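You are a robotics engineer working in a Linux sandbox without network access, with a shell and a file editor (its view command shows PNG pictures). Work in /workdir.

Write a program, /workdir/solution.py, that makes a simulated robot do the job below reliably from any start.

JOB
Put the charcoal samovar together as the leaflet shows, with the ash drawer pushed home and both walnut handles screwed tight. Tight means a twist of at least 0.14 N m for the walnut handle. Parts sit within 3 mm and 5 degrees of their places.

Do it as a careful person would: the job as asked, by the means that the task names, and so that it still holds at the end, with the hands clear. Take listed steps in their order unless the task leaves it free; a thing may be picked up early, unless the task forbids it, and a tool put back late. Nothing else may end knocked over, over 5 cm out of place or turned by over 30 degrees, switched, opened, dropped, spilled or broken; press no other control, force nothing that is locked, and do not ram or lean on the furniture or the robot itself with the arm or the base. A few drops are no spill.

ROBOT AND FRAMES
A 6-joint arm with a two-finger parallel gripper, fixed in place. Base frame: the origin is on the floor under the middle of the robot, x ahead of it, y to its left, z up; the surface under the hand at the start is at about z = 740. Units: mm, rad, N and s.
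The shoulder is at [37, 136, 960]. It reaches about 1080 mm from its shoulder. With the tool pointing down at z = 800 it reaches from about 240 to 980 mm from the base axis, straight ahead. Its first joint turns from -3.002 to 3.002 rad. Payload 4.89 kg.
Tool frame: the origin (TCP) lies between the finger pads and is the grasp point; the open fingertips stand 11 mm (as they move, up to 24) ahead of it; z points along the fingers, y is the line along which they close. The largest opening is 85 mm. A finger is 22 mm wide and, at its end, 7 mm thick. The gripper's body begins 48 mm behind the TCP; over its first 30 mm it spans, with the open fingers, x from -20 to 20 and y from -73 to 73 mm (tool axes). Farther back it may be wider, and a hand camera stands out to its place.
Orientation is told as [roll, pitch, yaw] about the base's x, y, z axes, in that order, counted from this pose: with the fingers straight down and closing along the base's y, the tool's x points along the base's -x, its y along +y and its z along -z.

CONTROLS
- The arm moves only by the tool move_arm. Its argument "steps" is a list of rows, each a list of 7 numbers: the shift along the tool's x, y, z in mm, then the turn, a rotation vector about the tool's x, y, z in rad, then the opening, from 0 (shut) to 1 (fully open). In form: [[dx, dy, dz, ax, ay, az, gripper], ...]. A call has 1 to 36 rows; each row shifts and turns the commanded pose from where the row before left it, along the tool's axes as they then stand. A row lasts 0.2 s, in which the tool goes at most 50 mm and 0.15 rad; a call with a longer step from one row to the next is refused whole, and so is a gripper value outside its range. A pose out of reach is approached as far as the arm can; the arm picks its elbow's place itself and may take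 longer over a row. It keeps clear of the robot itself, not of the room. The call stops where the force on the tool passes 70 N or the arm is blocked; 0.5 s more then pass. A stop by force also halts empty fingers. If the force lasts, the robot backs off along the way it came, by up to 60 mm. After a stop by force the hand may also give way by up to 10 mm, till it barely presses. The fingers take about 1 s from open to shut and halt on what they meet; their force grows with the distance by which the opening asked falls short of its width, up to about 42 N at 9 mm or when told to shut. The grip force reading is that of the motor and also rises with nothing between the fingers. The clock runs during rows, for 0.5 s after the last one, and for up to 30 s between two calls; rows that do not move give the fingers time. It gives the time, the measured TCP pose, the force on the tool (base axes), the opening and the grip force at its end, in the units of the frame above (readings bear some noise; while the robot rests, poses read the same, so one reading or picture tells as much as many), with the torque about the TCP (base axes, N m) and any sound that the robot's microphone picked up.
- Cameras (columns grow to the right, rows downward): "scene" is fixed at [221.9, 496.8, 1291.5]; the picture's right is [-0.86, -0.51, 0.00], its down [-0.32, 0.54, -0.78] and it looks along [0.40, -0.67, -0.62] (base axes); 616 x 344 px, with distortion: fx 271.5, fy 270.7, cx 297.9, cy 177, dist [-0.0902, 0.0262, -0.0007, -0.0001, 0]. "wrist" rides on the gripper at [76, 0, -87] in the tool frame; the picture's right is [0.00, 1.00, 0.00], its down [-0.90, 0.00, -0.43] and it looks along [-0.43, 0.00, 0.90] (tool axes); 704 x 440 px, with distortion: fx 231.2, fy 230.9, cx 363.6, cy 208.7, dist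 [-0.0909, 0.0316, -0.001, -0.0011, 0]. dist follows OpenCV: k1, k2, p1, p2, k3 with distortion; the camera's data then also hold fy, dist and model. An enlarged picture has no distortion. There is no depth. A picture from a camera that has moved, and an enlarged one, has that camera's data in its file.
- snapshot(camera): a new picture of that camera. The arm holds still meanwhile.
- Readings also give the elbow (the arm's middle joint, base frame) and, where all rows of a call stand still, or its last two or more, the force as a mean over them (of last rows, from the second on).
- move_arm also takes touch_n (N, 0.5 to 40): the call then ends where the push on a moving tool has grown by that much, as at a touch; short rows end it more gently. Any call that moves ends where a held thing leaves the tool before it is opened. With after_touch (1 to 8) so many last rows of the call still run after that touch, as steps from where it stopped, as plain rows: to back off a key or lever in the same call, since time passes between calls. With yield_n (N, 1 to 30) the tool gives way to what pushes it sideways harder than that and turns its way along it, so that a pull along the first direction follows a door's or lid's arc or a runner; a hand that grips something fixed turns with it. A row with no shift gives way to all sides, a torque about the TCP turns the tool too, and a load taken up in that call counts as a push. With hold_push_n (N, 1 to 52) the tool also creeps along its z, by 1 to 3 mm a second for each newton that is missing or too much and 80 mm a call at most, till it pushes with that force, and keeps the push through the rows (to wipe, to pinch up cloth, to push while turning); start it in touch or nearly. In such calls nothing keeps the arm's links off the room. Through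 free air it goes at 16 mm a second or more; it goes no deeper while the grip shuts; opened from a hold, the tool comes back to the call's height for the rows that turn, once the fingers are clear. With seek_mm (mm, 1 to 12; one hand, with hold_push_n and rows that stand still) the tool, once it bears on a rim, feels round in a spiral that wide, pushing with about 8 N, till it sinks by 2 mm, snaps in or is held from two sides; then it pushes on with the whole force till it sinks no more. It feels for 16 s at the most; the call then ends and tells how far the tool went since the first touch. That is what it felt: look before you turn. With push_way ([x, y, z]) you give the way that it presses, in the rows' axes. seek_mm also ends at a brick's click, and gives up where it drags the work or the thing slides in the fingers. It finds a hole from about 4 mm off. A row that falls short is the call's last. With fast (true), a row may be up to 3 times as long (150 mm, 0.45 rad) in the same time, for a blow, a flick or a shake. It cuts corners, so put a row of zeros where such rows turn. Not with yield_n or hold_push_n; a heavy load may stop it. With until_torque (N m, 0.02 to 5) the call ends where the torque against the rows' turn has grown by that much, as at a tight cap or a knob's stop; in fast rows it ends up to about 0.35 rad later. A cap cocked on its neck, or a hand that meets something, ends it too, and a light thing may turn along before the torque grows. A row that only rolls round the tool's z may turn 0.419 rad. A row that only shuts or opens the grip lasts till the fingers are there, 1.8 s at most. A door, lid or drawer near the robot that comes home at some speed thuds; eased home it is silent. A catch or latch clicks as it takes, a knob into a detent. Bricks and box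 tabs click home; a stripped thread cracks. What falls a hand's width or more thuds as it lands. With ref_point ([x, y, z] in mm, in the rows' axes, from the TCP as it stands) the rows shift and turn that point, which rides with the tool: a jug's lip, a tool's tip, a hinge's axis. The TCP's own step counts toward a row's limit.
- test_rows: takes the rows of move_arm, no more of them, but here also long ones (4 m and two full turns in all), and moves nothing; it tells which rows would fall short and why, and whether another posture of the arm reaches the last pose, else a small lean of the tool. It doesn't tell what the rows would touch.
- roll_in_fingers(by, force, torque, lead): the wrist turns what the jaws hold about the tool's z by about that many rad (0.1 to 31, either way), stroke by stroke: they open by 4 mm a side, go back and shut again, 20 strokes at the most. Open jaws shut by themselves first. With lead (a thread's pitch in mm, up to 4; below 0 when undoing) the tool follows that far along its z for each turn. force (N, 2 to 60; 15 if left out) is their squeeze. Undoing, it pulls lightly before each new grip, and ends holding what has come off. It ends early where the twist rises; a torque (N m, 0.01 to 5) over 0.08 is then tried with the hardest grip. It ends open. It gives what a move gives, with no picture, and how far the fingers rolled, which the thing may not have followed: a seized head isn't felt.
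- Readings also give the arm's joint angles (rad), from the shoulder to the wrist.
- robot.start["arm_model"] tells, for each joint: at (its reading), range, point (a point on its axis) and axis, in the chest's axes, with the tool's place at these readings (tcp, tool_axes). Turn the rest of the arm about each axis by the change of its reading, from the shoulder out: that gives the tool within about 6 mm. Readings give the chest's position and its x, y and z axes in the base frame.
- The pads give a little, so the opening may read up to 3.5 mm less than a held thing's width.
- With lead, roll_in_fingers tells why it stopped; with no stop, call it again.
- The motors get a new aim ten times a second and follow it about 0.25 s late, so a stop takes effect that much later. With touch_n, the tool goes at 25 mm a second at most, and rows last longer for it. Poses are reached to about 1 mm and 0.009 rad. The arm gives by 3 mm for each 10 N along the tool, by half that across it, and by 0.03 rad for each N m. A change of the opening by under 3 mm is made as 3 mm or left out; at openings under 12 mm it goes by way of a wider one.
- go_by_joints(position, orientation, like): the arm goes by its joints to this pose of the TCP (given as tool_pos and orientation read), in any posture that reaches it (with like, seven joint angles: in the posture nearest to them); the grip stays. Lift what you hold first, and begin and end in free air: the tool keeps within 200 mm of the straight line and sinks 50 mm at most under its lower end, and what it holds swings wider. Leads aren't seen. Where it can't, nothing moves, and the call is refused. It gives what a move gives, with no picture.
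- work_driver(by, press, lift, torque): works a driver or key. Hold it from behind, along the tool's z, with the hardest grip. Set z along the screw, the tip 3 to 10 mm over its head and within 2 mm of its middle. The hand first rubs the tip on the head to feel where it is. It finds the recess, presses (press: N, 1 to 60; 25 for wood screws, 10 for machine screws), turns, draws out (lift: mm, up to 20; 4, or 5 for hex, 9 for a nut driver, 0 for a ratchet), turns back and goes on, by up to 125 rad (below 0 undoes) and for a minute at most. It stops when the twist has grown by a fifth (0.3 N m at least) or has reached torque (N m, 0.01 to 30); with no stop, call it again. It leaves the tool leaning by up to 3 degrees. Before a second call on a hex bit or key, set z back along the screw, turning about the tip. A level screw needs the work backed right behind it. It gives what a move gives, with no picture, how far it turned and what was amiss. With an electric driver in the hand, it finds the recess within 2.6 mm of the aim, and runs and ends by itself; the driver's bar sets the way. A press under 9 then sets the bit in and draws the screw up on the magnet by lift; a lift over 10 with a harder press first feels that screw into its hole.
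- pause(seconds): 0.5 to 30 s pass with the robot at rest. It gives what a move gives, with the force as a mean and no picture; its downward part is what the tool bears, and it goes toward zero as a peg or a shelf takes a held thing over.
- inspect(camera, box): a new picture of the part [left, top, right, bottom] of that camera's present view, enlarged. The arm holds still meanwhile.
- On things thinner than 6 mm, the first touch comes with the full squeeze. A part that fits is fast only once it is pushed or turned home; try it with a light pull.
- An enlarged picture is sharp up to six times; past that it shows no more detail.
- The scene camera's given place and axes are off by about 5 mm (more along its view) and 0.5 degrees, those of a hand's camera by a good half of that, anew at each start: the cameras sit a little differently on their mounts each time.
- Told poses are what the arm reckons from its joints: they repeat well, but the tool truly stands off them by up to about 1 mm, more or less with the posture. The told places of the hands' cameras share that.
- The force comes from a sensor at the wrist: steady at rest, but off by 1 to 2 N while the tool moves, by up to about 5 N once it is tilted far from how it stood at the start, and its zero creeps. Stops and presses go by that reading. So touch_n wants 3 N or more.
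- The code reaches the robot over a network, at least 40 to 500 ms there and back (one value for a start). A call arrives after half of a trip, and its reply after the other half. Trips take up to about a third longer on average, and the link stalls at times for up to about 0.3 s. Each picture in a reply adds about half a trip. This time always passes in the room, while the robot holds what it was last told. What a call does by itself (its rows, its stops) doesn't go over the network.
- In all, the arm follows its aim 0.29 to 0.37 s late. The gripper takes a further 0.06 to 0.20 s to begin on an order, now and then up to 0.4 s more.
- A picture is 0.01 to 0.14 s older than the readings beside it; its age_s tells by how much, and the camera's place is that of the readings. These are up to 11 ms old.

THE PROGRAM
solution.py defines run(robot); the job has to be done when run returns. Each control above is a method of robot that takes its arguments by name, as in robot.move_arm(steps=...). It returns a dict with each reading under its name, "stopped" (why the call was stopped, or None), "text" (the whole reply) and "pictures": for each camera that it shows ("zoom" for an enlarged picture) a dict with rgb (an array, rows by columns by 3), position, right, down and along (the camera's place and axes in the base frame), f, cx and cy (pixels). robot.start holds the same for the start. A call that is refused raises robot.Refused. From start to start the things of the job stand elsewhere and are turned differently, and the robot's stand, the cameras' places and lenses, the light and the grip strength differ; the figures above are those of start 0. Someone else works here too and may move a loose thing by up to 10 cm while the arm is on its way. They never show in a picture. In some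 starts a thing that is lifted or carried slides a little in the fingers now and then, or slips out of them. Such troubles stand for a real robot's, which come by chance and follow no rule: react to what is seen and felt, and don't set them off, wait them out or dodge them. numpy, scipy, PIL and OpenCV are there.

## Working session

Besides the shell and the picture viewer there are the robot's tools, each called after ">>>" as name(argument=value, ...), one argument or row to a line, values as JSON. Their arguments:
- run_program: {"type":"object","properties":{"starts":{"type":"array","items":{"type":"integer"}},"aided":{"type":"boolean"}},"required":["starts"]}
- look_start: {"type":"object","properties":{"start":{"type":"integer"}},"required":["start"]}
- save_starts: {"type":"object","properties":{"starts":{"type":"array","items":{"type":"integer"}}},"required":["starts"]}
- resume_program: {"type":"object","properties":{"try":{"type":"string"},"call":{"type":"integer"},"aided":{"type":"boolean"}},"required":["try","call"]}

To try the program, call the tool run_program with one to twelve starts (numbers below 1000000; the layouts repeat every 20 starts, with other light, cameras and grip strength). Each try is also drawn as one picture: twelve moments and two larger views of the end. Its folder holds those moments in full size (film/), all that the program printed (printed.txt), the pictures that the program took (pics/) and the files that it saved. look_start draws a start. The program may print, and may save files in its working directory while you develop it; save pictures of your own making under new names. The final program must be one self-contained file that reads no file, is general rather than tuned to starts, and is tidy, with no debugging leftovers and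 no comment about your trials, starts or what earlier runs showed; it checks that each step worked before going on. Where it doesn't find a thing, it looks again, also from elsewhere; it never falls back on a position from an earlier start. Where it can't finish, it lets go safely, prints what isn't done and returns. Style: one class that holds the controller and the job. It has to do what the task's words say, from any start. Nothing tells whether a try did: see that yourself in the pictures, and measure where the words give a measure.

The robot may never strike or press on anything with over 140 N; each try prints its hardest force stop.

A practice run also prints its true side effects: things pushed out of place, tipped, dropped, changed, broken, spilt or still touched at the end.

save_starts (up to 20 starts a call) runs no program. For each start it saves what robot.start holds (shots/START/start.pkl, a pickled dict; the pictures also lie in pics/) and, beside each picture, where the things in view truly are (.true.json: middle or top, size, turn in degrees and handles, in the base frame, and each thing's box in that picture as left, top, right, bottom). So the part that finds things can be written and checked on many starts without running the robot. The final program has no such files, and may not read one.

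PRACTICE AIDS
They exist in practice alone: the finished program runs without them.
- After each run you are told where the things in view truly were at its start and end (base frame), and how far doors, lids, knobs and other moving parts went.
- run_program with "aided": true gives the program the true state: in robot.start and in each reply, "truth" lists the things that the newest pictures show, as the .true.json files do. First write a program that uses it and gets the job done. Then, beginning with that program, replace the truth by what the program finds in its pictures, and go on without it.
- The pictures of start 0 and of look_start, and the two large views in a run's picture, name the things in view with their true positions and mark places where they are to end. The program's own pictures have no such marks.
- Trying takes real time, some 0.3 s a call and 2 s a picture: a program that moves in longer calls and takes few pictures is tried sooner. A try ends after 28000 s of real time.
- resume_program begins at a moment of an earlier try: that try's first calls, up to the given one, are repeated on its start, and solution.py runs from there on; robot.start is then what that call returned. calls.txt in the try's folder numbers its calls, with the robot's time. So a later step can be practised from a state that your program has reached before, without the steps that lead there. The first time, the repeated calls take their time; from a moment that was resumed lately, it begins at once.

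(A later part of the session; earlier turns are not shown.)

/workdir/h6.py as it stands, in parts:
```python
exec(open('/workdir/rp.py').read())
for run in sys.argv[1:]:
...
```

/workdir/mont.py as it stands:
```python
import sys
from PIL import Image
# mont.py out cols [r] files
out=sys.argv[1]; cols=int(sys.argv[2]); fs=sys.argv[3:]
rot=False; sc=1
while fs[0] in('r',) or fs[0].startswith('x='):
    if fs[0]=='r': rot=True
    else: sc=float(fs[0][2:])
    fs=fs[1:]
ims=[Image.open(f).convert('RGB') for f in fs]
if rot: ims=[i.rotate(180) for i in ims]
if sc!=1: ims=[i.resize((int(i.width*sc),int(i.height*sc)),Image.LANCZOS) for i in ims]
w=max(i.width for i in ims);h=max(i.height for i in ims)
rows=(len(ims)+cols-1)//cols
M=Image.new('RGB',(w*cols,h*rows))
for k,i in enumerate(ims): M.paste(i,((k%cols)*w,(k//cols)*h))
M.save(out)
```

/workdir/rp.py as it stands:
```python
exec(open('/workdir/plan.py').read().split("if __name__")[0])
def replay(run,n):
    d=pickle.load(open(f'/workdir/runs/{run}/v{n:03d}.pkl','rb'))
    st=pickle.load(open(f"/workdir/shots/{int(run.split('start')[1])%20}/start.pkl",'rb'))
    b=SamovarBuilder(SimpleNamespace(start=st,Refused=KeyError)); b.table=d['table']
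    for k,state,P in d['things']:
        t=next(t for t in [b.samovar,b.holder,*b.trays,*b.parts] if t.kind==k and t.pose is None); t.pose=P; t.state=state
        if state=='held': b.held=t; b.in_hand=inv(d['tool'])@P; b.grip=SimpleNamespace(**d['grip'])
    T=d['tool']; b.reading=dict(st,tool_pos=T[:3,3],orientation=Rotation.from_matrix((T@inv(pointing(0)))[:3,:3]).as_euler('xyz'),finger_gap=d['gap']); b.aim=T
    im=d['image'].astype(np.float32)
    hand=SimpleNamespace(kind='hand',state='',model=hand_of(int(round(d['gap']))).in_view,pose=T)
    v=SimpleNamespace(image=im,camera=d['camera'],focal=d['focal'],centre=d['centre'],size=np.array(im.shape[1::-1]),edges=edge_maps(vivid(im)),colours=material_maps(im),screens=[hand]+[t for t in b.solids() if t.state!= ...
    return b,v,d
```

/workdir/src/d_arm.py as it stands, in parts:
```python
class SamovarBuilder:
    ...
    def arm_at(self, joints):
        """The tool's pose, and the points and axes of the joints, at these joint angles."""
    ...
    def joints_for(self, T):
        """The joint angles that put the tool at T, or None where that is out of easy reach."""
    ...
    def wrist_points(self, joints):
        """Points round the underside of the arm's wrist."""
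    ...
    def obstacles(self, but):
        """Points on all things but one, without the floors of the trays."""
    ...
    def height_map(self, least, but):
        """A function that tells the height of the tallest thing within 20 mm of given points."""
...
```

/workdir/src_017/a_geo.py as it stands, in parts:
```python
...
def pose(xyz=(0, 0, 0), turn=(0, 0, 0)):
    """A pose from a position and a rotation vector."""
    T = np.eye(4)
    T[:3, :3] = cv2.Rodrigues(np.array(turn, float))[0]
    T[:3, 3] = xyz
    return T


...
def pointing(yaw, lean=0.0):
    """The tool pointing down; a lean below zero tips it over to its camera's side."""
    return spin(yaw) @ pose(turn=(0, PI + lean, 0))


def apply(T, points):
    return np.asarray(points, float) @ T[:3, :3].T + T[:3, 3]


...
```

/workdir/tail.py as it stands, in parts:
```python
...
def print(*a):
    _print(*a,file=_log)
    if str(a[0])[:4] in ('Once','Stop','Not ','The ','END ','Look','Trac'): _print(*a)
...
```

>>> run_program(
  starts=[42,44,45,47,49,51,53,59],
)

```text
start 42: the program ran to its end; ended at 956 s after 230 calls; force stops 0; side effects: none; picture: runs/018_start42/film.png
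truly, at the start (base frame, mm): ash drawer middle [570.0, -359.0, 756.0], turned -90.0 degrees; drip bowl middle [565.0, 305.0, 758.0], turned -90.0 degrees; fire pipe middle [730.0, -435.0, 811.0], turned -90.0 degrees; tank lid middle [694.0, 268.0, 765.0], turned -90.0 degrees; pierced crown middle [728.0, -285.0, 761.0], turned -90.0 degrees; enamel teapot middle [578.0, 168.0, 778.0], turned -90.0 degrees; enamel teapot lid middle [710.0, 135.0, 759.0], turned -90.0 degrees; tap key middle [650.0, -445.0, 772.0], turned -90.0 degrees; walnut handle middle [650.0, -280.0, 766.0], turned 90.0 degrees; walnut handle middle [618.0, -385.0, 757.0], turned 94.0 degrees; slate samovar tray middle [650.0, 220.0, 747.0], turned -90.0 degrees
truly, at the end (base frame, mm): ash drawer middle [814.0, -100.0, 764.0], turned -135.0 degrees; drip bowl middle [717.0, -70.0, 766.0], turned -107.0 degrees; tank lid middle [845.0, -70.0, 905.0], turned -87.0 degrees; pierced crown middle [844.0, -70.0, 943.0], turned -90.0 degrees; enamel teapot middle [845.0, -70.0, 987.0], turned -90.0 degrees; enamel teapot lid middle [844.0, -70.0, 1030.0], turned -90.0 degrees; tap key middle [748.0, -70.0, 843.0], turned -90.0 degrees; walnut handle middle [844.0, -177.0, 880.0], turned 46.0 degrees; walnut handle middle [843.0, 39.0, 880.0], turned 124.0 degrees; charcoal samovar middle [801.0, -69.0, 815.0], turned -90.0 degrees; slate fittings tray middle [650.0, -360.0, 752.0], turned -90.0 degrees
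The samovar is put together.
END clock 955.7 cpu 74.548659566

start 44: the program ran to its end; ended at 888 s after 235 calls; force stops 0; side effects: none; picture: runs/018_start44/film.png
truly, at the start (base frame, mm): ash drawer middle [570.0, -409.0, 756.0], turned -90.0 degrees; drip bowl middle [564.0, 259.0, 758.0], turned -87.0 degrees; fire pipe middle [730.0, -485.0, 811.0], turned -90.0 degrees; tank lid middle [695.0, 229.0, 765.0], turned -87.0 degrees; pierced crown middle [728.0, -335.0, 761.0], turned -90.0 degrees; enamel teapot middle [585.0, 123.0, 778.0], turned -87.0 degrees; enamel teapot lid middle [718.0, 97.0, 759.0], turned -87.0 degrees; tap key middle [650.0, -495.0, 772.0], turned -90.0 degrees; walnut handle middle [650.0, -330.0, 766.0], turned 90.0 degrees; walnut handle middle [705.0, -434.0, 757.0], turned 24.0 degrees; charcoal samovar middle [801.0, -120.0, 815.0], turned -90.0 degrees; slate fittings tray middle [650.0, -410.0, 752.0], turned -90.0 degrees
truly, at the end (base frame, mm): ash drawer middle [813.0, -150.0, 764.0], turned -134.0 degrees; drip bowl middle [716.0, -120.0, 766.0], turned -108.0 degrees; tank lid middle [843.0, -121.0, 905.0], turned -83.0 degrees; pierced crown middle [843.0, -121.0, 943.0], turned -92.0 degrees; enamel teapot middle [844.0, -122.0, 987.0], turned -95.0 degrees; enamel teapot lid middle [843.0, -121.0, 1030.0], turned -85.0 degrees; tap key middle [747.0, -120.0, 843.0], turned -90.0 degrees; walnut handle middle [843.0, -228.0, 880.0], turned 134.0 degrees; walnut handle middle [843.0, -12.0, 880.0], turned 87.0 degrees; charcoal samovar middle [801.0, -120.0, 815.0], turned -90.0 degrees; slate fittings tray middle [650.0, -410.0, 752.0], turned -90.0 degrees
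The samovar is put together.
END clock 887.3 cpu 77.994659359

start 45: the program ran to its end; ended at 941 s after 243 calls; force stops 0; side effects: none; picture: runs/018_start45/film.png
truly, at the start (base frame, mm): ash drawer middle [420.0, -359.0, 756.0], turned -90.0 degrees; drip bowl middle [397.0, 296.0, 758.0], turned -83.0 degrees; fire pipe middle [580.0, -435.0, 811.0], turned -90.0 degrees; tank lid middle [530.0, 274.0, 765.0], turned -83.0 degrees; pierced crown middle [581.0, -343.0, 761.0], turned -144.0 degrees; enamel teapot middle [426.0, 161.0, 778.0], turned -83.0 degrees; enamel teapot lid middle [561.0, 144.0, 759.0], turned -83.0 degrees; tap key middle [500.0, -445.0, 772.0], turned -90.0 degrees; walnut handle middle [500.0, -280.0, 766.0], turned 90.0 degrees; walnut handle middle [491.0, -352.0, 757.0], turned -69.0 degrees; slate samovar tray middle [492.0, 221.0, 747.0], turned -83.0 degrees; charcoal samovar middle [651.0, -70.0, 815.0], turned -90.0 degrees
truly, at the end (base frame, mm): ash drawer middle [664.0, -100.0, 764.0], turned -135.0 degrees; drip bowl middle [567.0, -69.0, 766.0], turned 143.0 degrees; tank lid middle [693.0, -69.0, 905.0], turned -82.0 degrees; pierced crown middle [694.0, -68.0, 943.0], turned -147.0 degrees; enamel teapot middle [693.0, -70.0, 987.0], turned -90.0 degrees; enamel teapot lid middle [694.0, -69.0, 1030.0], turned -84.0 degrees; tap key middle [597.0, -70.0, 843.0], turned -90.0 degrees; walnut handle middle [694.0, -178.0, 880.0], turned -6.0 degrees; walnut handle middle [694.0, 38.0, 880.0], turned -116.0 degrees; charcoal samovar middle [651.0, -70.0, 815.0], turned -90.0 degrees; slate fittings tray middle [500.0, -360.0, 752.0], turned -90.0 degrees
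The samovar is put together.
END clock 940.2 cpu 84.713505767

start 47: the program ran to its end; ended at 901 s after 251 calls; force stops 0; side effects: none; picture: runs/018_start47/film.png
truly, at the start (base frame, mm): ash drawer middle [470.0, -409.0, 756.0], turned -90.0 degrees; drip bowl middle [480.0, 257.0, 758.0], turned -95.0 degrees; fire pipe middle [630.0, -485.0, 811.0], turned -90.0 degrees; tank lid middle [605.0, 209.0, 765.0], turned -95.0 degrees; pierced crown middle [640.0, -395.0, 761.0], turned -175.0 degrees; enamel teapot middle [481.0, 119.0, 778.0], turned -95.0 degrees; enamel teapot lid middle [610.0, 75.0, 759.0], turned -95.0 degrees; tap key middle [550.0, -495.0, 772.0], turned -90.0 degrees; walnut handle middle [550.0, -330.0, 766.0], turned 90.0 degrees; walnut handle middle [536.0, -439.0, 757.0], turned -89.0 degrees; slate samovar tray middle [557.0, 165.0, 747.0], turned -95.0 degrees; charcoal samovar middle [701.0, -120.0, 815.0], turned -90.0 degrees
truly, at the end (base frame, mm): ash drawer middle [713.0, -149.0, 764.0], turned -134.0 degrees; drip bowl middle [616.0, -119.0, 766.0], turned -110.0 degrees; tank lid middle [743.0, -119.0, 905.0], turned -96.0 degrees; pierced crown middle [744.0, -119.0, 943.0], turned -169.0 degrees; enamel teapot middle [744.0, -119.0, 987.0], turned -90.0 degrees; enamel teapot lid middle [744.0, -119.0, 1030.0], turned -97.0 degrees; tap key middle [647.0, -120.0, 843.0], turned -90.0 degrees; walnut handle middle [743.0, -228.0, 880.0], turned 154.0 degrees; walnut handle middle [743.0, -12.0, 880.0], turned 152.0 degrees; charcoal samovar middle [701.0, -120.0, 815.0], turned -90.0 degrees; slate fittings tray middle [550.0, -410.0, 752.0], turned -90.0 degrees
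Once more: the pierced crown slipped.
Once more: the pierced crown is no longer there.
The samovar is put together.
END clock 900.9 cpu 84.312841985

start 49: the program ran to its end; ended at 919 s after 239 calls; force stops 0; side effects: none; picture: runs/018_start49/film.png
truly, at the start (base frame, mm): ash drawer middle [428.0, -301.0, 756.0], turned -91.0 degrees; drip bowl middle [393.0, 338.0, 758.0], turned -82.0 degrees; fire pipe middle [587.0, -380.0, 811.0], turned -91.0 degrees; tank lid middle [526.0, 319.0, 765.0], turned -82.0 degrees; pierced crown middle [590.0, -265.0, 761.0], turned 85.0 degrees; enamel teapot middle [425.0, 204.0, 778.0], turned -82.0 degrees; enamel teapot lid middle [560.0, 189.0, 759.0], turned -82.0 degrees; tap key middle [507.0, -389.0, 772.0], turned -91.0 degrees; walnut handle middle [510.0, -224.0, 766.0], turned 89.0 degrees; walnut handle middle [470.0, -318.0, 757.0], turned -1.0 degrees; charcoal samovar middle [651.0, -20.0, 815.0], turned -90.0 degrees; slate samovar tray middle [489.0, 265.0, 747.0], turned -82.0 degrees
truly, at the end (base frame, mm): ash drawer middle [664.0, -50.0, 764.0], turned -135.0 degrees; drip bowl middle [566.0, -19.0, 766.0], turned -108.0 degrees; tank lid middle [693.0, -19.0, 905.0], turned -83.0 degrees; pierced crown middle [694.0, -19.0, 943.0], turned 87.0 degrees; enamel teapot middle [694.0, -20.0, 987.0], turned -90.0 degrees; enamel teapot lid middle [694.0, -20.0, 1030.0], turned -82.0 degrees; tap key middle [597.0, -20.0, 843.0], turned -90.0 degrees; walnut handle middle [693.0, 89.0, 880.0], turned 50.0 degrees; walnut handle middle [693.0, -127.0, 880.0], turned 88.0 degrees; charcoal samovar middle [651.0, -19.0, 815.0], turned -90.0 degrees; slate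 fittings tray middle [508.0, -304.0, 752.0], turned -91.0 degrees
Once more: the walnut handle is no longer there.
The samovar is put together.
END clock 918.4 cpu 81.73680401

start 51: the program ran to its end; ended at 982 s after 234 calls; force stops 0; side effects: none; picture: runs/018_start51/film.png
truly, at the start (base frame, mm): ash drawer middle [529.0, -306.0, 756.0], turned -91.0 degrees; drip bowl middle [505.0, 364.0, 758.0], turned -89.0 degrees; fire pipe middle [688.0, -386.0, 811.0], turned -91.0 degrees; tank lid middle [635.0, 329.0, 765.0], turned -89.0 degrees; pierced crown middle [689.0, -236.0, 761.0], turned -91.0 degrees; enamel teapot middle [520.0, 226.0, 778.0], turned -89.0 degrees; enamel teapot lid middle [653.0, 196.0, 759.0], turned -89.0 degrees; tap key middle [607.0, -394.0, 772.0], turned -91.0 degrees; walnut handle middle [611.0, -229.0, 766.0], turned 89.0 degrees; walnut handle middle [655.0, -302.0, 757.0], turned -170.0 degrees; slate fittings tray middle [609.0, -309.0, 752.0], turned -91.0 degrees
truly, at the end (base frame, mm): ash drawer middle [763.0, -49.0, 764.0], turned -135.0 degrees; drip bowl middle [667.0, -19.0, 766.0], turned -109.0 degrees; tank lid middle [793.0, -20.0, 905.0], turned -89.0 degrees; pierced crown middle [793.0, -19.0, 943.0], turned -86.0 degrees; enamel teapot middle [794.0, -20.0, 987.0], turned -90.0 degrees; enamel teapot lid middle [793.0, -19.0, 1030.0], turned -90.0 degrees; tap key middle [697.0, -19.0, 843.0], turned -89.0 degrees; walnut handle middle [794.0, -127.0, 880.0], turned 44.0 degrees; walnut handle middle [793.0, 89.0, 880.0], turned 140.0 degrees; charcoal samovar middle [751.0, -19.0, 815.0], turned -90.0 degrees; slate fittings tray middle [609.0, -309.0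, 752.0], turned -91.0 degrees
Once more: the walnut handle is no longer there.
The samovar is put together.
END clock 980.9 cpu 82.696087335

start 53: the program ran to its end; ended at 1108 s after 291 calls; force stops 0; side effects: none; picture: runs/018_start53/film.png
truly, at the start (base frame, mm): ash drawer middle [404.0, -250.0, 756.0], turned -94.0 degrees; drip bowl middle [424.0, 387.0, 758.0], turned -79.0 degrees; fire pipe middle [558.0, -336.0, 811.0], turned -94.0 degrees; tank lid middle [558.0, 376.0, 765.0], turned -79.0 degrees; pierced crown middle [566.0, -186.0, 761.0], turned -94.0 degrees; enamel teapot middle [464.0, 255.0, 778.0], turned -79.0 degrees; enamel teapot lid middle [600.0, 249.0, 759.0], turned -79.0 degrees; tap key middle [478.0, -341.0, 772.0], turned -94.0 degrees; walnut handle middle [488.0, -176.0, 766.0], turned 86.0 degrees; walnut handle middle [482.0, -225.0, 757.0], turned -38.0 degrees; slate samovar tray middle [524.0, 321.0, 747.0], turned -79.0 degrees; charcoal samovar middle [651.0, 30.0, 815.0], turned -90.0 degrees
truly, at the end (base frame, mm): ash drawer middle [664.0, 1.0, 764.0], turned -134.0 degrees; drip bowl middle [568.0, 31.0, 766.0], turned -106.0 degrees; tank lid middle [694.0, 31.0, 905.0], turned -77.0 degrees; pierced crown middle [695.0, 31.0, 943.0], turned -93.0 degrees; enamel teapot middle [695.0, 31.0, 987.0], turned -90.0 degrees; enamel teapot lid middle [695.0, 31.0, 1030.0], turned -78.0 degrees; tap key middle [598.0, 31.0, 843.0], turned -90.0 degrees; walnut handle middle [695.0, -76.0, 880.0], turned -2.0 degrees; walnut handle middle [694.0, 140.0, 880.0], turned -25.0 degrees; charcoal samovar middle [652.0, 31.0, 815.0], turned -90.0 degrees; slate fittings tray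 middle [483.0, -256.0, 752.0], turned -94.0 degrees
Once more: the drip bowl slipped.
Once more: the fire pipe slipped.
Once more: the fire pipe slipped.
The samovar is put together.
END clock 1107.3 cpu 112.898947599

start 59: the program ran to its end; ended at 1133 s after 295 calls; force stops 0; side effects: none; picture: runs/018_start59/film.png
truly, at the start (base frame, mm): ash drawer middle [526.0, -300.0, 756.0], turned -96.0 degrees; drip bowl middle [519.0, 344.0, 758.0], turned -87.0 degrees; fire pipe middle [678.0, -391.0, 811.0], turned -96.0 degrees; tank lid middle [649.0, 313.0, 765.0], turned -87.0 degrees; pierced crown middle [696.0, -308.0, 761.0], turned -100.0 degrees; enamel teapot middle [538.0, 207.0, 778.0], turned -87.0 degrees; enamel teapot lid middle [671.0, 180.0, 759.0], turned -87.0 degrees; tap key middle [597.0, -393.0, 772.0], turned -96.0 degrees; walnut handle middle [613.0, -229.0, 766.0], turned 84.0 degrees; walnut handle middle [589.0, -326.0, 757.0], turned -179.0 degrees; slate fittings tray middle [605.0, -309.0, 752.0], turned -96.0 degrees
truly, at the end (base frame, mm): ash drawer middle [777.0, -43.0, 764.0], turned -128.0 degrees; drip bowl middle [677.0, -24.0, 766.0], turned -99.0 degrees; tank lid middle [803.0, -9.0, 905.0], turned -95.0 degrees; pierced crown middle [803.0, -11.0, 943.0], turned -93.0 degrees; enamel teapot middle [803.0, -11.0, 987.0], turned -83.0 degrees; enamel teapot lid middle [803.0, -10.0, 1030.0], turned -84.0 degrees; tap key middle [708.0, -20.0, 843.0], turned -83.0 degrees; walnut handle middle [816.0, -116.0, 880.0], turned 55.0 degrees; walnut handle middle [789.0, 99.0, 880.0], turned 28.0 degrees; charcoal samovar middle [760.0, -14.0, 815.0], turned -83.0 degrees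; slate fittings tray middle [605.0, -309.0, 752.0], turned -96.0 degrees
Once more: the teapot lid is no longer there.
The samovar is put together.
END clock 1132.2 cpu 86.521890665
```

```bash
cd /workdir; grep -n -A32 "PICK teapot \[" runs/018_start44/log.txt | cut -c1-250
```

```text
309:PICK teapot [584.5, 122.6, 743.7] tilt 0.00 cost 0.07 open 74 [ 0.06 -0.    0.  ] -> [-0.  0. -0.]
310-      cpu 0.3 | tray:l s0.76 e0.87 c0.76  | p bowl:s s0.49 e0.86 c0.91  | teapot:l s1.00 e0.77 c0.81  | ot lid:l s1.00 e0.83 c0.71 
311-   #200 t814 move_arm n10  [584.8, 122.8, 924.4] [0.0, -0.007, 0.058] F[0.8, 0.2, 1.1] gap 74.0   
312-   #201 t817 move_arm n12 {'touch_n': 8} [584.4, 122.5, 870.7] [-0.002, 0.002, 0.058] F[0.8, 0.7, 1.0] gap 74.0   
313-   #202 picture 52 f=441
314-      cpu 0.1 | tray:l s0.64 e0.92 c0.81  | teapot:l s1.00 e0.79 c0.85  | ot lid:l s0.47 e0.90 c0.88 
315-   #203 t819 move_arm n4  [584.6, 122.7, 854.9] [-0.002, 0.002, 0.058] F[0.8, 0.3, 0.9] gap 74.0   
316-   #204 t821 move_arm n8 {'touch_n': 6} [584.7, 122.8, 820.0] [0.005, 0.003, 0.057] F[0.7, 0.4, 1.0] gap 74.0   
317-   #205 t823 move_arm n2  [584.7, 122.9, 820.1] [0.005, 0.003, 0.057] F[0.5, 0.3, 0.9] gap 52.4   
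318-   #206 t829 move_arm n27  [842.3, -120.6, 1057.0] [0.003, -0.002, -0.004] F[0.4, -0.2, -0.6] gap 52.0   
319-   #207 picture 53 f=493
320-      in hand shift [0.1, -0.2, 2.3] turn [-0.001  0.009 -0.008]
321-      samovar True [0.0, 0.0, 0.0] 0.0
322-      cpu 0.4 | drawer:s s0.16 e0.58 c0.59  | handle:s s1.00 e0.62 c0.36  | handle:s s1.00 e0.74 c0.62  | nk lid:s s0.56 e0.77 c0.77  | teapot:h s0.98 e0.61 c0.68 
323-   #208 t831 move_arm n2 {'touch_n': 8} [843.5, -121.3, 1056.2] [0.003, -0.002, -0.004] F[0.6, 0.0, -0.7] gap 52.0   
324-   #209 t834 move_arm n12 {'touch_n': 5} [844.3, -121.3, 1031.1] [0.002, -0.002, -0.004] F[0.9, 0.2, 1.7] gap 52.0  stopped in row 12: the force on the tool changed by as much as was ask 
325-   #210 t835 move_arm n3 {'touch_n': 10} [844.2, -121.2, 1031.1] [0.002, -0.005, -0.004] F[1.1, 0.2, 2.0] gap 52.0  stopped in row 3: the force on the tool changed by as much as was aske 
326-      push_home True off seat [0.6, 0.3, -0.1]
327-   #211 t837 move_arm n2  [844.2, -121.2, 1031.1] [0.002, -0.005, -0.004] F[0.5, 0.2, 1.4] gap 74.8   
328-   #212 t840 move_arm n9  [843.9, -121.3, 1080.4] [0.002, -0.005, -0.004] F[0.8, 0.4, 0.7] gap 74.8   
329-   #213 picture 54 f=322
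330-      samovar True [0.0, 0.0, 0.0] 0.0
331-SEATED True teapot off [1.1, -1.7, -0.7] [-0.006  0.008 -0.013]
332-      cpu 0.3 | amovar:l s0.19 e0.77 c0.94  | tray:l s0.47 e0.92 c0.74  | tray:l s0.44 e0.88 c0.78  | drawer:s s0.18 e0.57 c0.56  | p bowl:s s0.77 e0.84 c0.97  | ap key:s s1.00 e0.55 c0.78  | handle:s s1.00 e0.66 c0.37  | handle:s s1.00 e0.71 c0.
333-   #214 t844 move_arm n16  [693.3, 96.4, 955.3] [-0.003, -0.3, 0.007] F[1.7, 1.1, 0.6] gap 85.2   
334-   #215 t846 move_arm n5 {'touch_n': 8} [693.8, 97.2, 939.6] [0.005, -0.298, -0.006] F[1.6, 1.8, 0.2] gap 85.2   
335-   #216 picture 55 f=483
336-PICK teapot lid [717.9, 96.4, 743.8] tilt 0.00 cost 0.06 open 38 [ 0.03 -0.   -0.  ] -> [-0.  0. -0.]
337-      cpu 0.3 | amovar:l s0.27 e0.82 c1.00  | tray:l s0.48 e0.90 c0.77  | ot lid:l s1.00 e0.86 c0.78 
338-   #217 t850 move_arm n10  [717.4, 96.3, 924.2] [-0.003, 0.0, 0.032] F[0.7, 0.4, 0.8] gap 37.6   
339-   #218 t855 move_arm n19 {'touch_n': 8} [718.4, 96.8, 836.0] [-0.003, 0.0, 0.032] F[1.0, 0.0, 1.1] gap 37.6   
340-   #219 picture 56 f=752
341-      cpu 0.1 | tray:l s0.24 e0.88 c0.79  | ot lid:l s1.00 e0.86 c0.84 
```

```bash
cd /workdir && grep -n -E "PICK|samovar (True|False)|SEATED|Once|push_home|CALIB|seek|roll_in" runs/018_start59/log.txt | cut -c1-250
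```

```text
20:CALIB True [793.2, -20.1, 739.0] [1.0, 2.5, -1.9] [ 0.0048  0.0029 -0.0026]
38:PICK ash drawer [526.0, -298.8, 743.0] tilt 0.00 cost 0.87 open 38 [ 1.47  0.47 -0.05] -> [ 0.79  0.33 -0.33]
52:      samovar True [0.0, 0.0, 0.0] -0.0
57:      push_home True off seat [-0.6, 0.1, 0.1]
61:      samovar True [0.0, 0.0, 0.0] -0.0
62:SEATED True ash drawer off [-0.1, -0.9, -1.0] [ 0.008  0.002 -0.006]
66:PICK drip bowl [519.0, 343.3, 743.1] tilt 0.00 cost 0.75 open 78 [ 0.27  0.13 -0.45] -> [ 0.    0.   -0.47]
80:      samovar True [0.0, 0.0, 0.0] -0.0
86:      push_home True off seat [1.1, -0.7, -0.4]
90:      samovar True [1.9, 1.0, -0.3] 0.0034
91:SEATED True drip bowl off [-0.0, -0.8, -0.3] [ 0.001 -0.005  0.   ]
95:PICK tap key [597.0, -393.3, 743.0] tilt 0.00 cost 0.09 open 54 [-0.1  -0.02 -0.16] -> [ 0.    0.   -0.16]
108:      samovar True [-0.5, -0.4, 0.1] -0.003
113:      push_home True off seat [0.3, 0.4, -1.0]
117:      samovar True [0.0, 0.0, 0.0] -0.0
118:SEATED True tap key off [-0.3, 0.3, -0.6] [ 0.002  0.008 -0.01 ]
122:PICK walnut handle [613.3, -229.0, 743.0] tilt 0.00 cost 0.06 open 49 [-0.01  0.    0.  ] -> [-0.78 -0.   -0.  ]
135:      samovar True [-0.4, 0.2, -0.1] 0.0014
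141:      push_home True off seat [0.1, -0.0, 6.0]
142:   #94 t375 roll_in_fingers n0 {'by': 31, 'force': 15, 'torque': 0.2, 'lead': 1.0} [793.0, -127.2, 905.5] [0.002, 0.0, -3.061] F[0.0, -0.7, 0.2] gap 39.0 17.977  
143:   #95 t441 roll_in_fingers n0 {'by': 31, 'force': 15, 'torque': 0.2, 'lead': 1.0} [793.9, -127.2, 904.3] [-0.002, 0.0, -3.063] F[-0.5, -1.5, 0.2] gap 39.0 15.708  
144:   #96 t477 roll_in_fingers n0 {'by': 31, 'force': 15, 'torque': 0.2, 'lead': 1.0} [794.1, -127.4, 904.6] [0.0, -0.01, -0.806] F[-0.1, -0.8, 0.7] gap 39.0 3.491 the twist at the wrist rose to the torque asked for 
148:      samovar True [0.0, 0.0, 0.0] 0.0
149:SEATED True walnut handle off [-0.6, 0.9, 0.2] [0.003 0.012 0.   ]
154:PICK walnut handle [566.6, -328.2, 756.9] tilt 1.58 cost 3.70 open 49 [-3.14 -0.05  0.33] -> [ 0.79 -0.89  0.89]
178:PICK walnut handle [540.7, -362.3, 743.0] tilt 0.00 cost 0.05 open 49 [-0.01 -0.    0.  ] -> [-0.78  0.    0.  ]
192:      samovar False [0.0, 0.0, 0.0] 0.0
202:      samovar True [0.9, 0.6, -0.0] 0.0057
207:      samovar True [-0.1, 0.2, -0.0] -0.0008
211:      push_home True off seat [-0.0, -0.1, 5.9]
212:   #141 t670 roll_in_fingers n0 {'by': 31, 'force': 15, 'torque': 0.2, 'lead': 1.0} [789.4, 99.3, 905.0] [0.01, -0.003, -2.761] F[-0.2, -0.7, 0.8] gap 39.0 17.802  
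213:   #142 t737 roll_in_fingers n0 {'by': 31, 'force': 15, 'torque': 0.2, 'lead': 1.0} [789.3, 99.1, 902.4] [-0.003, -0.005, -2.751] F[-0.7, -0.7, 1.2] gap 39.0 15.708  
214:   #143 t774 roll_in_fingers n0 {'by': 31, 'force': 15, 'torque': 0.2, 'lead': 1.0} [789.7, 99.4, 902.1] [-0.007, 0.001, 0.297] F[0.1, -1.0, 1.1] gap 39.0 4.014 the twist at the wrist rose to the torque asked for 
218:      samovar True [0.0, 0.0, 0.0] 0.0
219:SEATED True walnut handle off [-0.6, -0.2, -0.3] [-0.005 -0.012  0.   ]
223:PICK fire pipe [677.6, -391.4, 743.0] tilt 0.00 cost 0.06 open 58 [ 0.01 -0.   -0.  ] -> [ 0.12  0.   -0.  ]
236:      samovar True [-0.3, -0.5, 0.0] 0.0028
241:      push_home True off seat [0.9, -1.4, -1.1]
245:      samovar True [0.0, 0.0, 0.0] 0.0
246:SEATED True fire pipe off [-0.8, -1.5, -0.7] [-0.002  0.009  0.   ]
251:PICK tank lid [649.4, 312.5, 743.1] tilt 0.00 cost 0.05 open 74 [-0.  0. -0.] -> [-0.14  0.   -0.  ]
264:      samovar True [0.0, 0.0, 0.0] 0.0
269:      push_home True off seat [0.5, 0.7, -0.2]
273:      samovar True [0.0, 0.0, 0.0] 0.0
274:SEATED True tank lid off [0.2, -0.5, -0.1] [-0.002  0.002  0.   ]
279:PICK pierced crown [696.2, -308.5, 742.9] tilt 0.00 cost 0.05 open 82 [ 0.01 -0.    0.  ] -> [ 0.12  0.   -0.  ]
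292:      samovar True [0.0, 0.0, 0.0] 0.0
297:      samovar True [0.0, 0.0, 0.0] 0.0
302:      push_home True off seat [0.7, 0.2, 0.0]
306:      samovar True [0.0, 0.0, 0.0] 0.0
307:SEATED True pierced crown off [0.6, -2.4, -0.7] [-0.002  0.004 -0.   ]
312:PICK teapot [538.2, 207.1, 743.0] tilt 0.00 cost 0.07 open 74 [ 0.05 -0.    0.  ] -> [ 0.12  0.   -0.  ]
325:      samovar True [0.0, 0.0, 0.0] 0.0
330:      samovar True [0.0, 0.0, 0.0] 0.0
335:      push_home True off seat [0.9, -0.3, -0.7]
339:      samovar True [0.0, 0.0, 0.0] 0.0
340:SEATED False teapot off [1.0, -3.1, -0.7] [-0.004  0.005  0.001]
347:SEATED False teapot off [1.4, -3.0, -0.7] [-0.003  0.001  0.001]
348:PICK teapot [804.0, -11.6, 951.2] tilt 0.00 cost 0.10 open 74 [ 0.12 -0.    0.  ] -> [ 0.12  0.   -0.  ]
361:      samovar True [0.0, 0.0, 0.0] 0.0
366:      samovar True [0.0, 0.0, 0.0] 0.0
371:      push_home True off seat [0.6, 0.1, -0.5]
375:      samovar True [0.0, 0.0, 0.0] 0.0
376:SEATED False teapot off [0.8, -2.8, -0.5] [-0.     0.005  0.001]
383:SEATED False teapot off [1.2, -2.6, -0.8] [-0.003  0.002  0.   ]
384:PICK teapot [803.8, -11.2, 951.2] tilt 0.00 cost 0.18 open 74 [-0.4 -0.   0. ] -> [-0.4  0.  -0. ]
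397:      samovar True [0.0, 0.0, 0.0] 0.0
402:      samovar True [0.0, 0.0, 0.0] 0.0
407:      push_home True off seat [-0.7, 0.5, -0.2]
411:      samovar True [0.0, 0.0, 0.0] 0.0
412:SEATED True teapot off [0.3, -1.8, -0.4] [0.002 0.005 0.001]
417:PICK teapot lid [671.5, 180.4, 743.0] tilt 0.00 cost 0.05 open 38 [ 0.01 -0.   -0.  ] -> [ 0.12  0.   -0.  ]
422:Once more: the teapot lid is no longer there.
429:PICK teapot lid [649.0, 265.0, 743.0] tilt 0.00 cost 0.05 open 38 [-0.  0.  0.] -> [ 0.12  0.   -0.  ]
442:      samovar True [0.0, 0.0, 0.0] 0.0
447:      samovar True [0.0, 0.0, 0.0] 0.0
452:      push_home True off seat [0.2, 0.3, -0.7]
456:      samovar True [0.0, 0.0, 0.0] 0.0
457:SEATED True teapot lid off [0.7, -1.8, -0.4] [0.002 0.001 0.   ]
```

```bash
cd /workdir && sed -n 136,200p runs/018_start59/log.txt | cut -c1-230; python mont.py m.png 2 runs/018_start59/o02[6-9].jpg runs/018_start59/o03[0-5].jpg
```

```text
      cpu 0.1 | amovar:l s0.12 e0.85 c0.65  | tray:l s0.20 e0.81 c0.82  | handle:h s1.00 e0.70 c0.46 
   #90 t301 move_arm n2 {'touch_n': 8} [794.6, -127.6, 920.2] [0.002, -0.005, -0.794] F[-0.5, -0.4, 1.3] gap 26.9   
   #91 t304 move_arm n8 {'touch_n': 5} [794.8, -127.6, 910.3] [0.002, -0.005, -0.794] F[-1.3, -1.0, 0.0] gap 26.9  stopped in row 7: the force on the tool changed by as much as was aske 
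   #92 t305 move_arm n2  [794.2, -127.5, 910.6] [0.004, -0.005, -0.794] F[-0.3, -1.6, -0.1] gap 26.9   
   #93 t307 move_arm n4 {'touch_n': 10} [794.0, -127.6, 907.3] [0.002, -0.005, -0.794] F[0.8, -0.9, 1.3] gap 26.9  stopped in row 3: the force on the tool changed by as much as was aske 
      push_home True off seat [0.1, -0.0, 6.0]
   #94 t375 roll_in_fingers n0 {'by': 31, 'force': 15, 'torque': 0.2, 'lead': 1.0} [793.0, -127.2, 905.5] [0.002, 0.0, -3.061] F[0.0, -0.7, 0.2] gap 39.0 17.977  
   #95 t441 roll_in_fingers n0 {'by': 31, 'force': 15, 'torque': 0.2, 'lead': 1.0} [793.9, -127.2, 904.3] [-0.002, 0.0, -3.063] F[-0.5, -1.5, 0.2] gap 39.0 15.708  
   #96 t477 roll_in_fingers n0 {'by': 31, 'force': 15, 'torque': 0.2, 'lead': 1.0} [794.1, -127.4, 904.6] [0.0, -0.01, -0.806] F[-0.1, -0.8, 0.7] gap 39.0 3.491 the twist at the wrist rose to the torque asked for 
   #97 t478 move_arm n2  [794.1, -127.5, 904.7] [0.0, -0.01, -0.806] F[-0.1, -1.0, 0.6] gap 39.0   
   #98 t481 move_arm n9  [794.0, -127.4, 954.2] [0.0, -0.01, -0.806] F[-0.4, -0.8, 0.0] gap 39.0   
   #99 picture 26 f=644
      samovar True [0.0, 0.0, 0.0] 0.0
SEATED True walnut handle off [-0.6, 0.9, 0.2] [0.003 0.012 0.   ]
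      cpu 0.1 | amovar:l s0.15 e0.84 c0.65  | tray:l s0.26 e0.90 c0.80  | handle:s s1.00 e0.83 c0.47 
   #100 t487 move_arm n17  [564.2, -328.5, 939.0] [0.0, -0.302, 0.002] F[-0.3, -0.8, 0.9] gap 85.1   
   #101 t489 move_arm n2 {'touch_n': 8} [563.2, -328.4, 936.4] [0.0, -0.302, 0.002] F[0.3, -0.8, 1.0] gap 85.1   
   #102 picture 27 f=482
PICK walnut handle [566.6, -328.2, 756.9] tilt 1.58 cost 3.70 open 49 [-3.14 -0.05  0.33] -> [ 0.79 -0.89  0.89]
      cpu 3.8 | holder:l s1.00 e0.76 c0.63  | tray:l s0.80 e0.86 c0.81  | handle:l s1.00 e0.84 c0.82  | e pipe:l s0.38 e0.80 c0.66  |  crown:l s0.84 e0.81 c0.85 
   #103 t501 move_arm n32  [619.1, -324.3, 925.3] [0.051, -0.326, 3.135] F[0.5, -0.9, 0.5] gap 49.3   
   #104 t507 move_arm n22 {'touch_n': 8} [619.9, -324.7, 823.5] [0.051, -0.326, 3.135] F[-0.2, -0.8, 1.0] gap 49.3   
   #105 picture 28 f=832
      cpu 0.1 | holder:l s1.00 e0.65 c0.67  | handle:l s1.00 e0.84 c0.85 
   #106 t510 move_arm n4  [613.6, -325.5, 808.4] [0.053, -0.318, 3.132] F[-0.1, -0.3, 0.9] gap 49.3   
   #107 t512 move_arm n8 {'touch_n': 6} [603.7, -327.0, 775.9] [0.044, -0.307, 3.136] F[0.7, -1.5, 1.1] gap 49.3   
   #108 t514 move_arm n2  [603.7, -326.9, 776.0] [0.044, -0.307, 3.136] F[0.6, -1.4, 1.1] gap 26.2   
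   #109 t523 move_arm n36  [555.0, -348.6, 824.3] [-0.333, 1.208, 0.433] F[0.4, -0.2, 0.1] gap 26.2   
   #110 t525 move_arm n5  [553.6, -349.0, 823.5] [-0.024, 1.262, 0.773] F[1.2, -0.4, 1.2] gap 26.2   
   #111 t527 move_arm n6 {'touch_n': 8} [554.1, -348.4, 802.0] [-0.007, 1.255, 0.782] F[1.4, -0.3, -0.4] gap 26.2   
   #112 picture 29 f=1128
      in hand shift [-1.4, 0.2, 0.1] turn [0.002 0.004 0.006]
      cpu 0.1 | handle:h s1.00 e0.83 c0.05 
   #113 t529 move_arm n2  [553.5, -349.4, 803.1] [-0.007, 1.255, 0.78] F[1.3, 0.0, -0.2] gap 26.2   
   #114 t532 move_arm n10 {'touch_n': 4} [553.7, -348.6, 781.0] [0.016, 1.26, 0.801] F[1.2, -0.6, 1.4] gap 26.2  stopped in row 10: the force on the tool changed by as much as was ask 
   #115 t534 move_arm n2  [553.7, -348.6, 781.1] [0.016, 1.26, 0.801] F[1.4, -0.3, 0.5] gap 49.3   
   #116 t537 move_arm n9  [586.9, -315.3, 795.4] [0.019, 1.262, 0.806] F[1.9, -0.4, 0.2] gap 49.3   
   #117 t543 move_arm n23  [514.8, -362.1, 946.3] [-0.002, -0.3, -0.002] F[-0.4, -0.9, 0.1] gap 85.1   
   #118 picture 30 f=483
      cpu 0.1 | holder:l s1.00 e0.74 c0.69  | tray:l s0.73 e0.88 c0.81  | handle:l s1.00 e0.82 c0.71  | e pipe:l s0.18 e0.84 c0.56  |  crown:l s0.22 e0.66 c0.82 
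   #119 t547 move_arm n14  [523.3, -380.1, 944.8] [0.002, -0.305, 0.799] F[-0.2, -0.7, 0.9] gap 85.1   
   #120 picture 31 f=480
PICK walnut handle [540.7, -362.3, 743.0] tilt 0.00 cost 0.05 open 49 [-0.01 -0.    0.  ] -> [-0.78  0.    0.  ]
      cpu 1.3 | holder:l s1.00 e0.74 c0.72  | tray:l s0.68 e0.90 c0.82  | handle:l s1.00 e0.81 c0.70  | e pipe:l s0.58 e0.80 c0.43  |  crown:l s0.34 e0.73 c0.79 
   #121 t554 move_arm n14  [540.6, -361.8, 924.0] [-0.004, 0.002, -0.009] F[-1.1, -1.3, 0.1] gap 49.3   
   #122 t559 move_arm n19 {'touch_n': 8} [540.6, -362.5, 837.3] [-0.004, 0.002, -0.009] F[-0.2, -0.4, 1.1] gap 49.3   
   #123 picture 32 f=783
      cpu 0.1 | holder:l s0.71 e0.78 c0.64  | handle:l s1.00 e0.84 c0.63 
   #124 t561 move_arm n4  [540.7, -361.5, 822.4] [0.004, -0.009, -0.009] F[-0.8, -1.3, 0.7] gap 49.3   
   #125 t564 move_arm n8 {'touch_n': 6} [540.7, -362.5, 787.1] [-0.003, 0.001, -0.009] F[-0.4, 0.0, 0.7] gap 49.3   
   #126 t566 move_arm n2  [540.7, -362.4, 787.3] [-0.003, 0.001, -0.009] F[0.1, -0.3, 0.7] gap 26.2   
   #127 t574 move_arm n36  [793.3, 88.1, 933.1] [-0.001, 0.005, -0.778] F[-1.5, -1.0, 1.1] gap 26.2   
   #128 t576 move_arm n4  [793.4, 87.8, 933.1] [0.0, 0.005, -0.78] F[-1.4, -0.7, 1.3] gap 26.2   
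   #129 t578 move_arm n4 {'touch_n': 8} [794.2, 88.3, 922.3] [0.0, 0.005, -0.78] F[-0.4, -0.9, 0.6] gap 26.2   
   #130 picture 33 f=652
      in hand shift [-0.4, 0.1, 0.4] turn [ 0.003 -0.     0.   ]
      samovar False [0.0, 0.0, 0.0] 0.0
      cpu 0.1 | amovar:l s0.30 e0.23 c0.71  | handle:h s1.00 e0.73 c0.65 
   #131 t581 move_arm n2  [794.3, 88.3, 920.5] [0.0, 0.005, -0.789] F[-0.2, -0.9, 0.4] gap 26.2   
   #132 t585 move_arm n18  [784.9, -18.5, 1145.3] [-0.007, 0.005, 0.002] F[-0.2, -1.2, -0.4] gap 26.2   
   #133 picture 34 f=363
      cpu 1.4 | amovar:l s1.00 e0.76 c0.60  | holder:l s0.50 e0.83 c0.85  | tray:l s0.58 e0.93 c0.58  | tray:l s0.52 e0.89 c0.60  | drawer:s s0.19 e0.60 c0.62  | p bowl:s s0.81 e0.81 c0.97  | ap key:s s1.00 e0.65 c0.91  | handle:s
   #134 t591 move_arm n14  [789.8, 98.7, 1036.4] [0.0, 0.002, -0.668] F[-0.6, -1.1, 0.9] gap 26.2   
   #135 t597 move_arm n24 {'touch_n': 8} [790.3, 98.7, 924.2] [0.0, 0.002, -0.668] F[-0.2, -0.7, 0.3] gap 26.2   
   #136 picture 35 f=612
```

View /workdir/m.png

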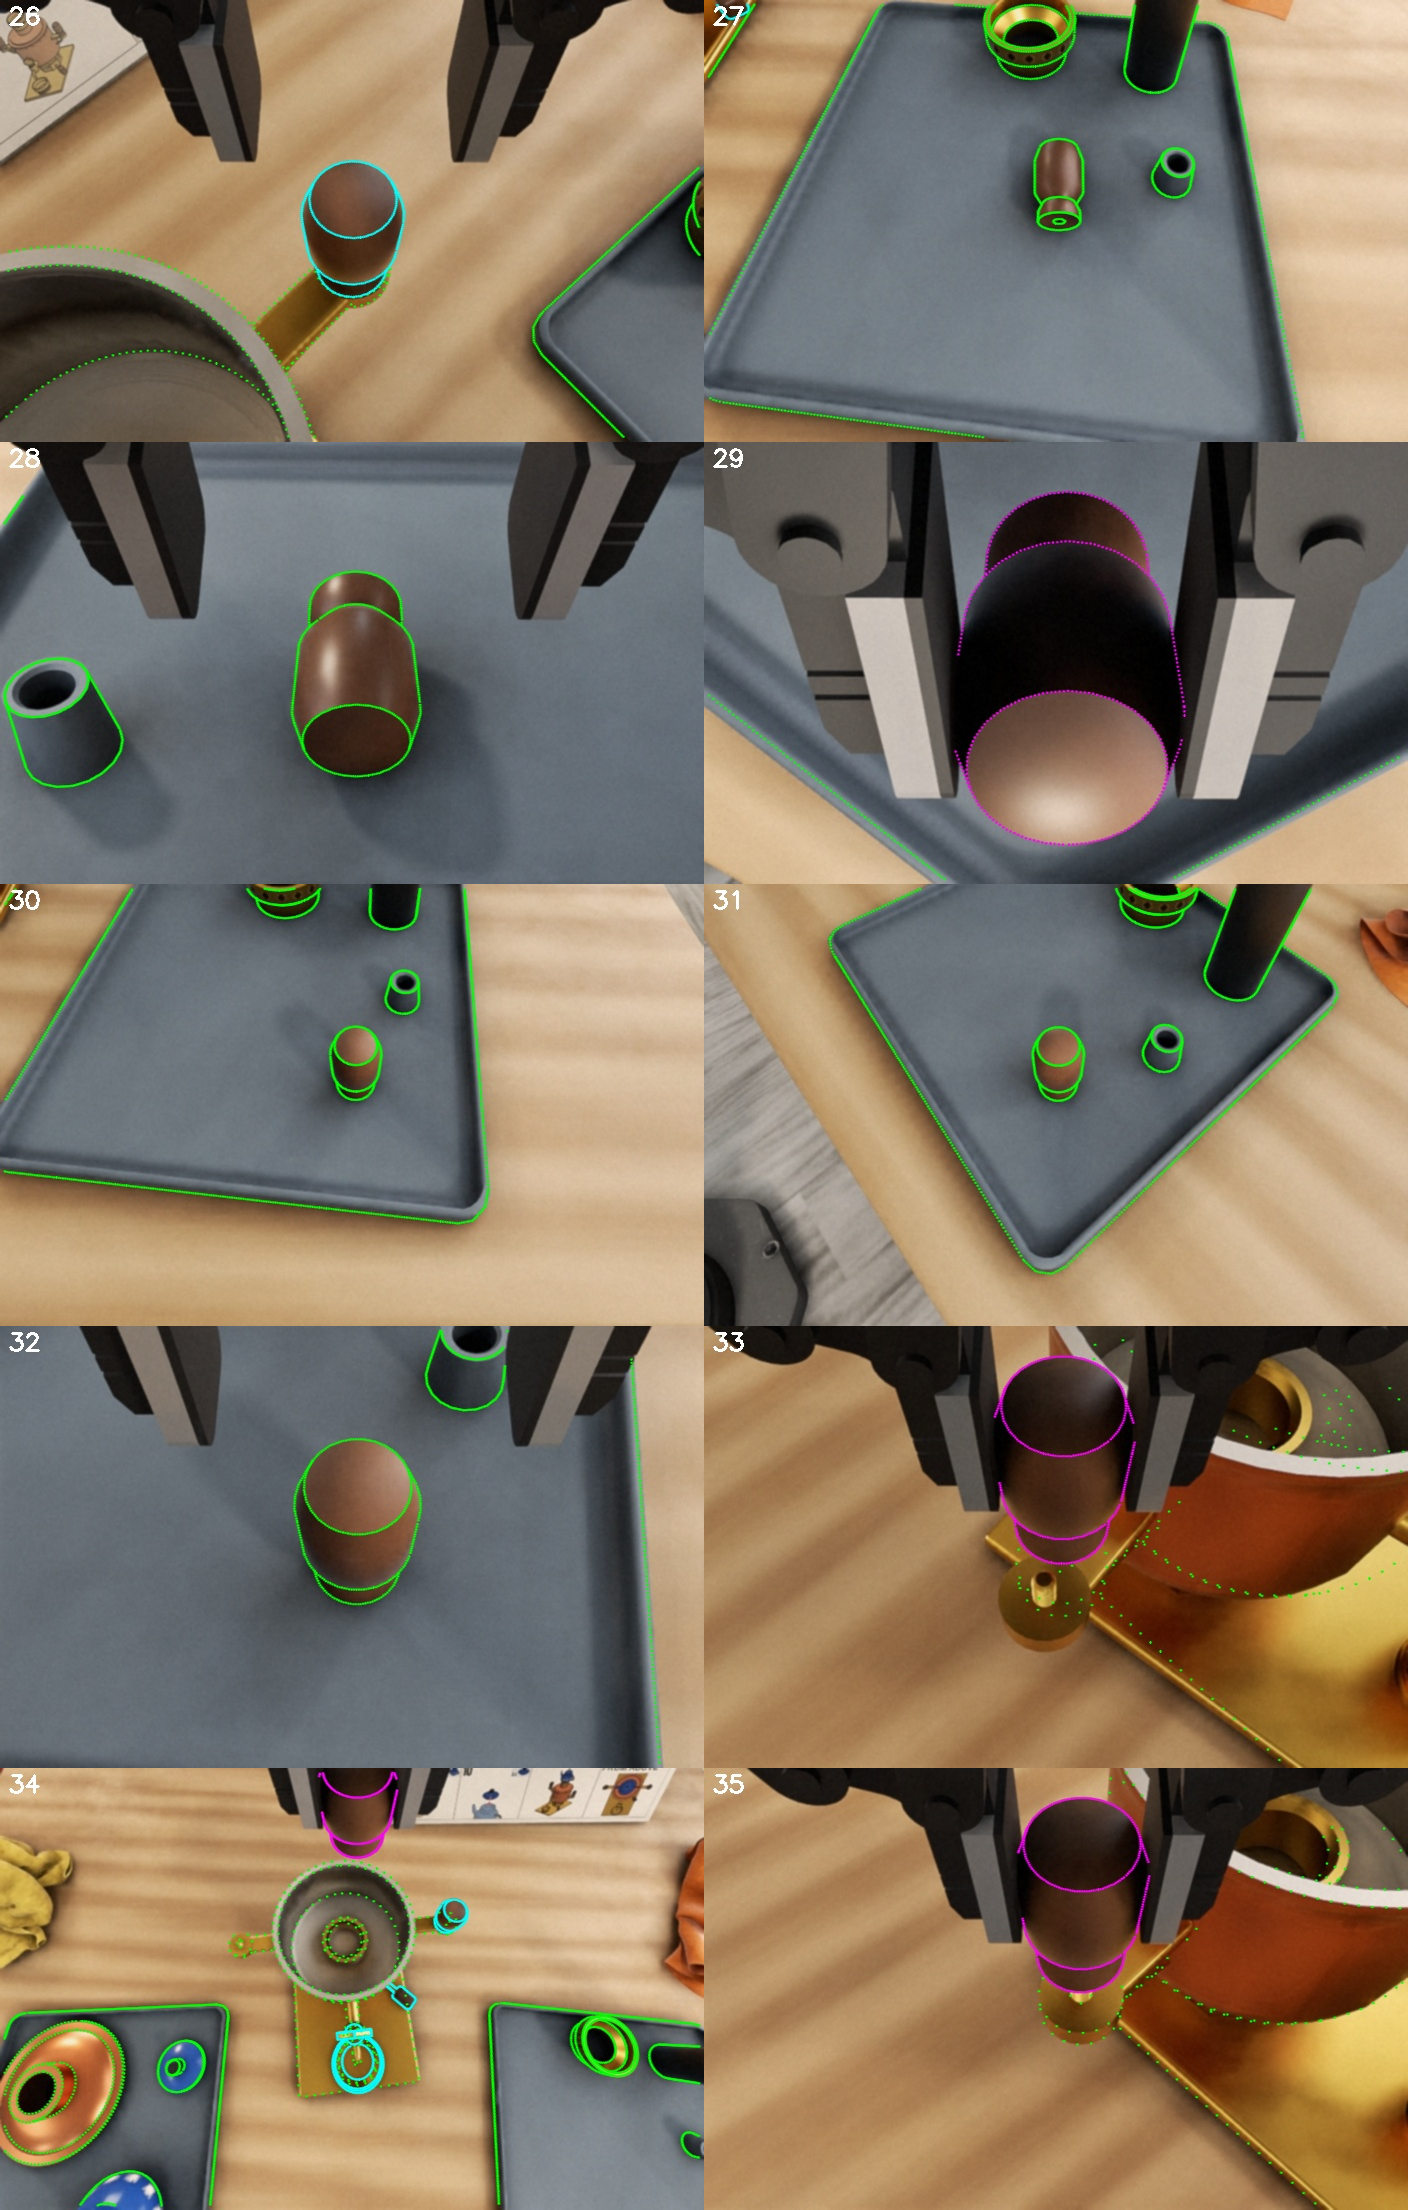

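```bash
cd /workdir && ls runs/018_start59/film; sed -n 105,120p runs/018_start59/calls.txt | cut -c1-200; cat > w1.py <<'E'
exec(open('/workdir/rp.py').read())
b,v,d=replay('018_start59',29)
print({k:np.round(v,2).tolist() for k,v in b.links.items()})
top=b.height_map(b.table,b.held); obs=b.obstacles(b.held)
for xyz,o in (([554.1,-348.4,802.0],[-0.007,1.255,0.782]),([553.7,-348.6,781.0],[0.016,1.26,0.801]),([586.9,-315.3,795.4],[0.019,1.262,0.806])):
    T=pose(xyz,Rotation.from_euler('xyz',o).as_rotvec())@pointing(0)
    j=b.joints_for(T); _,pts,ax=b.arm_at(j); w=b.wrist_points(j)
    print(j.round(2)); print(pts.round()); print(apply(inv(T),pts[3:]).round(), np.min(w[:,2]-top(w)).round(), [cdist([p],obs).min().round() for p in pts[3:]])
E
python w1.py
```

```text
00_0s.png
01_27s.png
02_50s.png
03_119s.png
04_156s.png
05_207s.png
06_274s.png
07_441s.png
08_564s.png
09_778s.png
10_961s.png
11_1133s.png
105 507.3 s inspect
106 509.6 s move_arm
107 512.3 s move_arm
108 514.3 s move_arm
109 522.7 s move_arm
110 524.8 s move_arm
111 527.1 s move_arm
112 527.5 s inspect
113 529.3 s move_arm
114 532.2 s move_arm
115 534.0 s move_arm
116 536.9 s move_arm
117 542.6 s move_arm
118 543.1 s inspect
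119 547.4 s move_arm
120 547.7 s inspectTraceback (most recent call last):
    return bound(*args, **kwds)
numpy._core._exceptions._UFuncOutputCastingError: Cannot cast ufunc 'multiply' output from dtype('float64') to dtype('bool') with casting rule 'same_kind'

During handling of the above exception, another exception occurred:

Traceback (most recent call last):
  File "/workdir/w1.py", line 3, in <module>
    print({k:np.round(v,2).tolist() for k,v in b.links.items()})
             ~~~~~~~~^^^^^
numpy._core._exceptions._UFuncOutputCastingError: Cannot cast ufunc 'multiply' output from dtype('float64') to dtype('bool') with casting rule 'same_kind'
```

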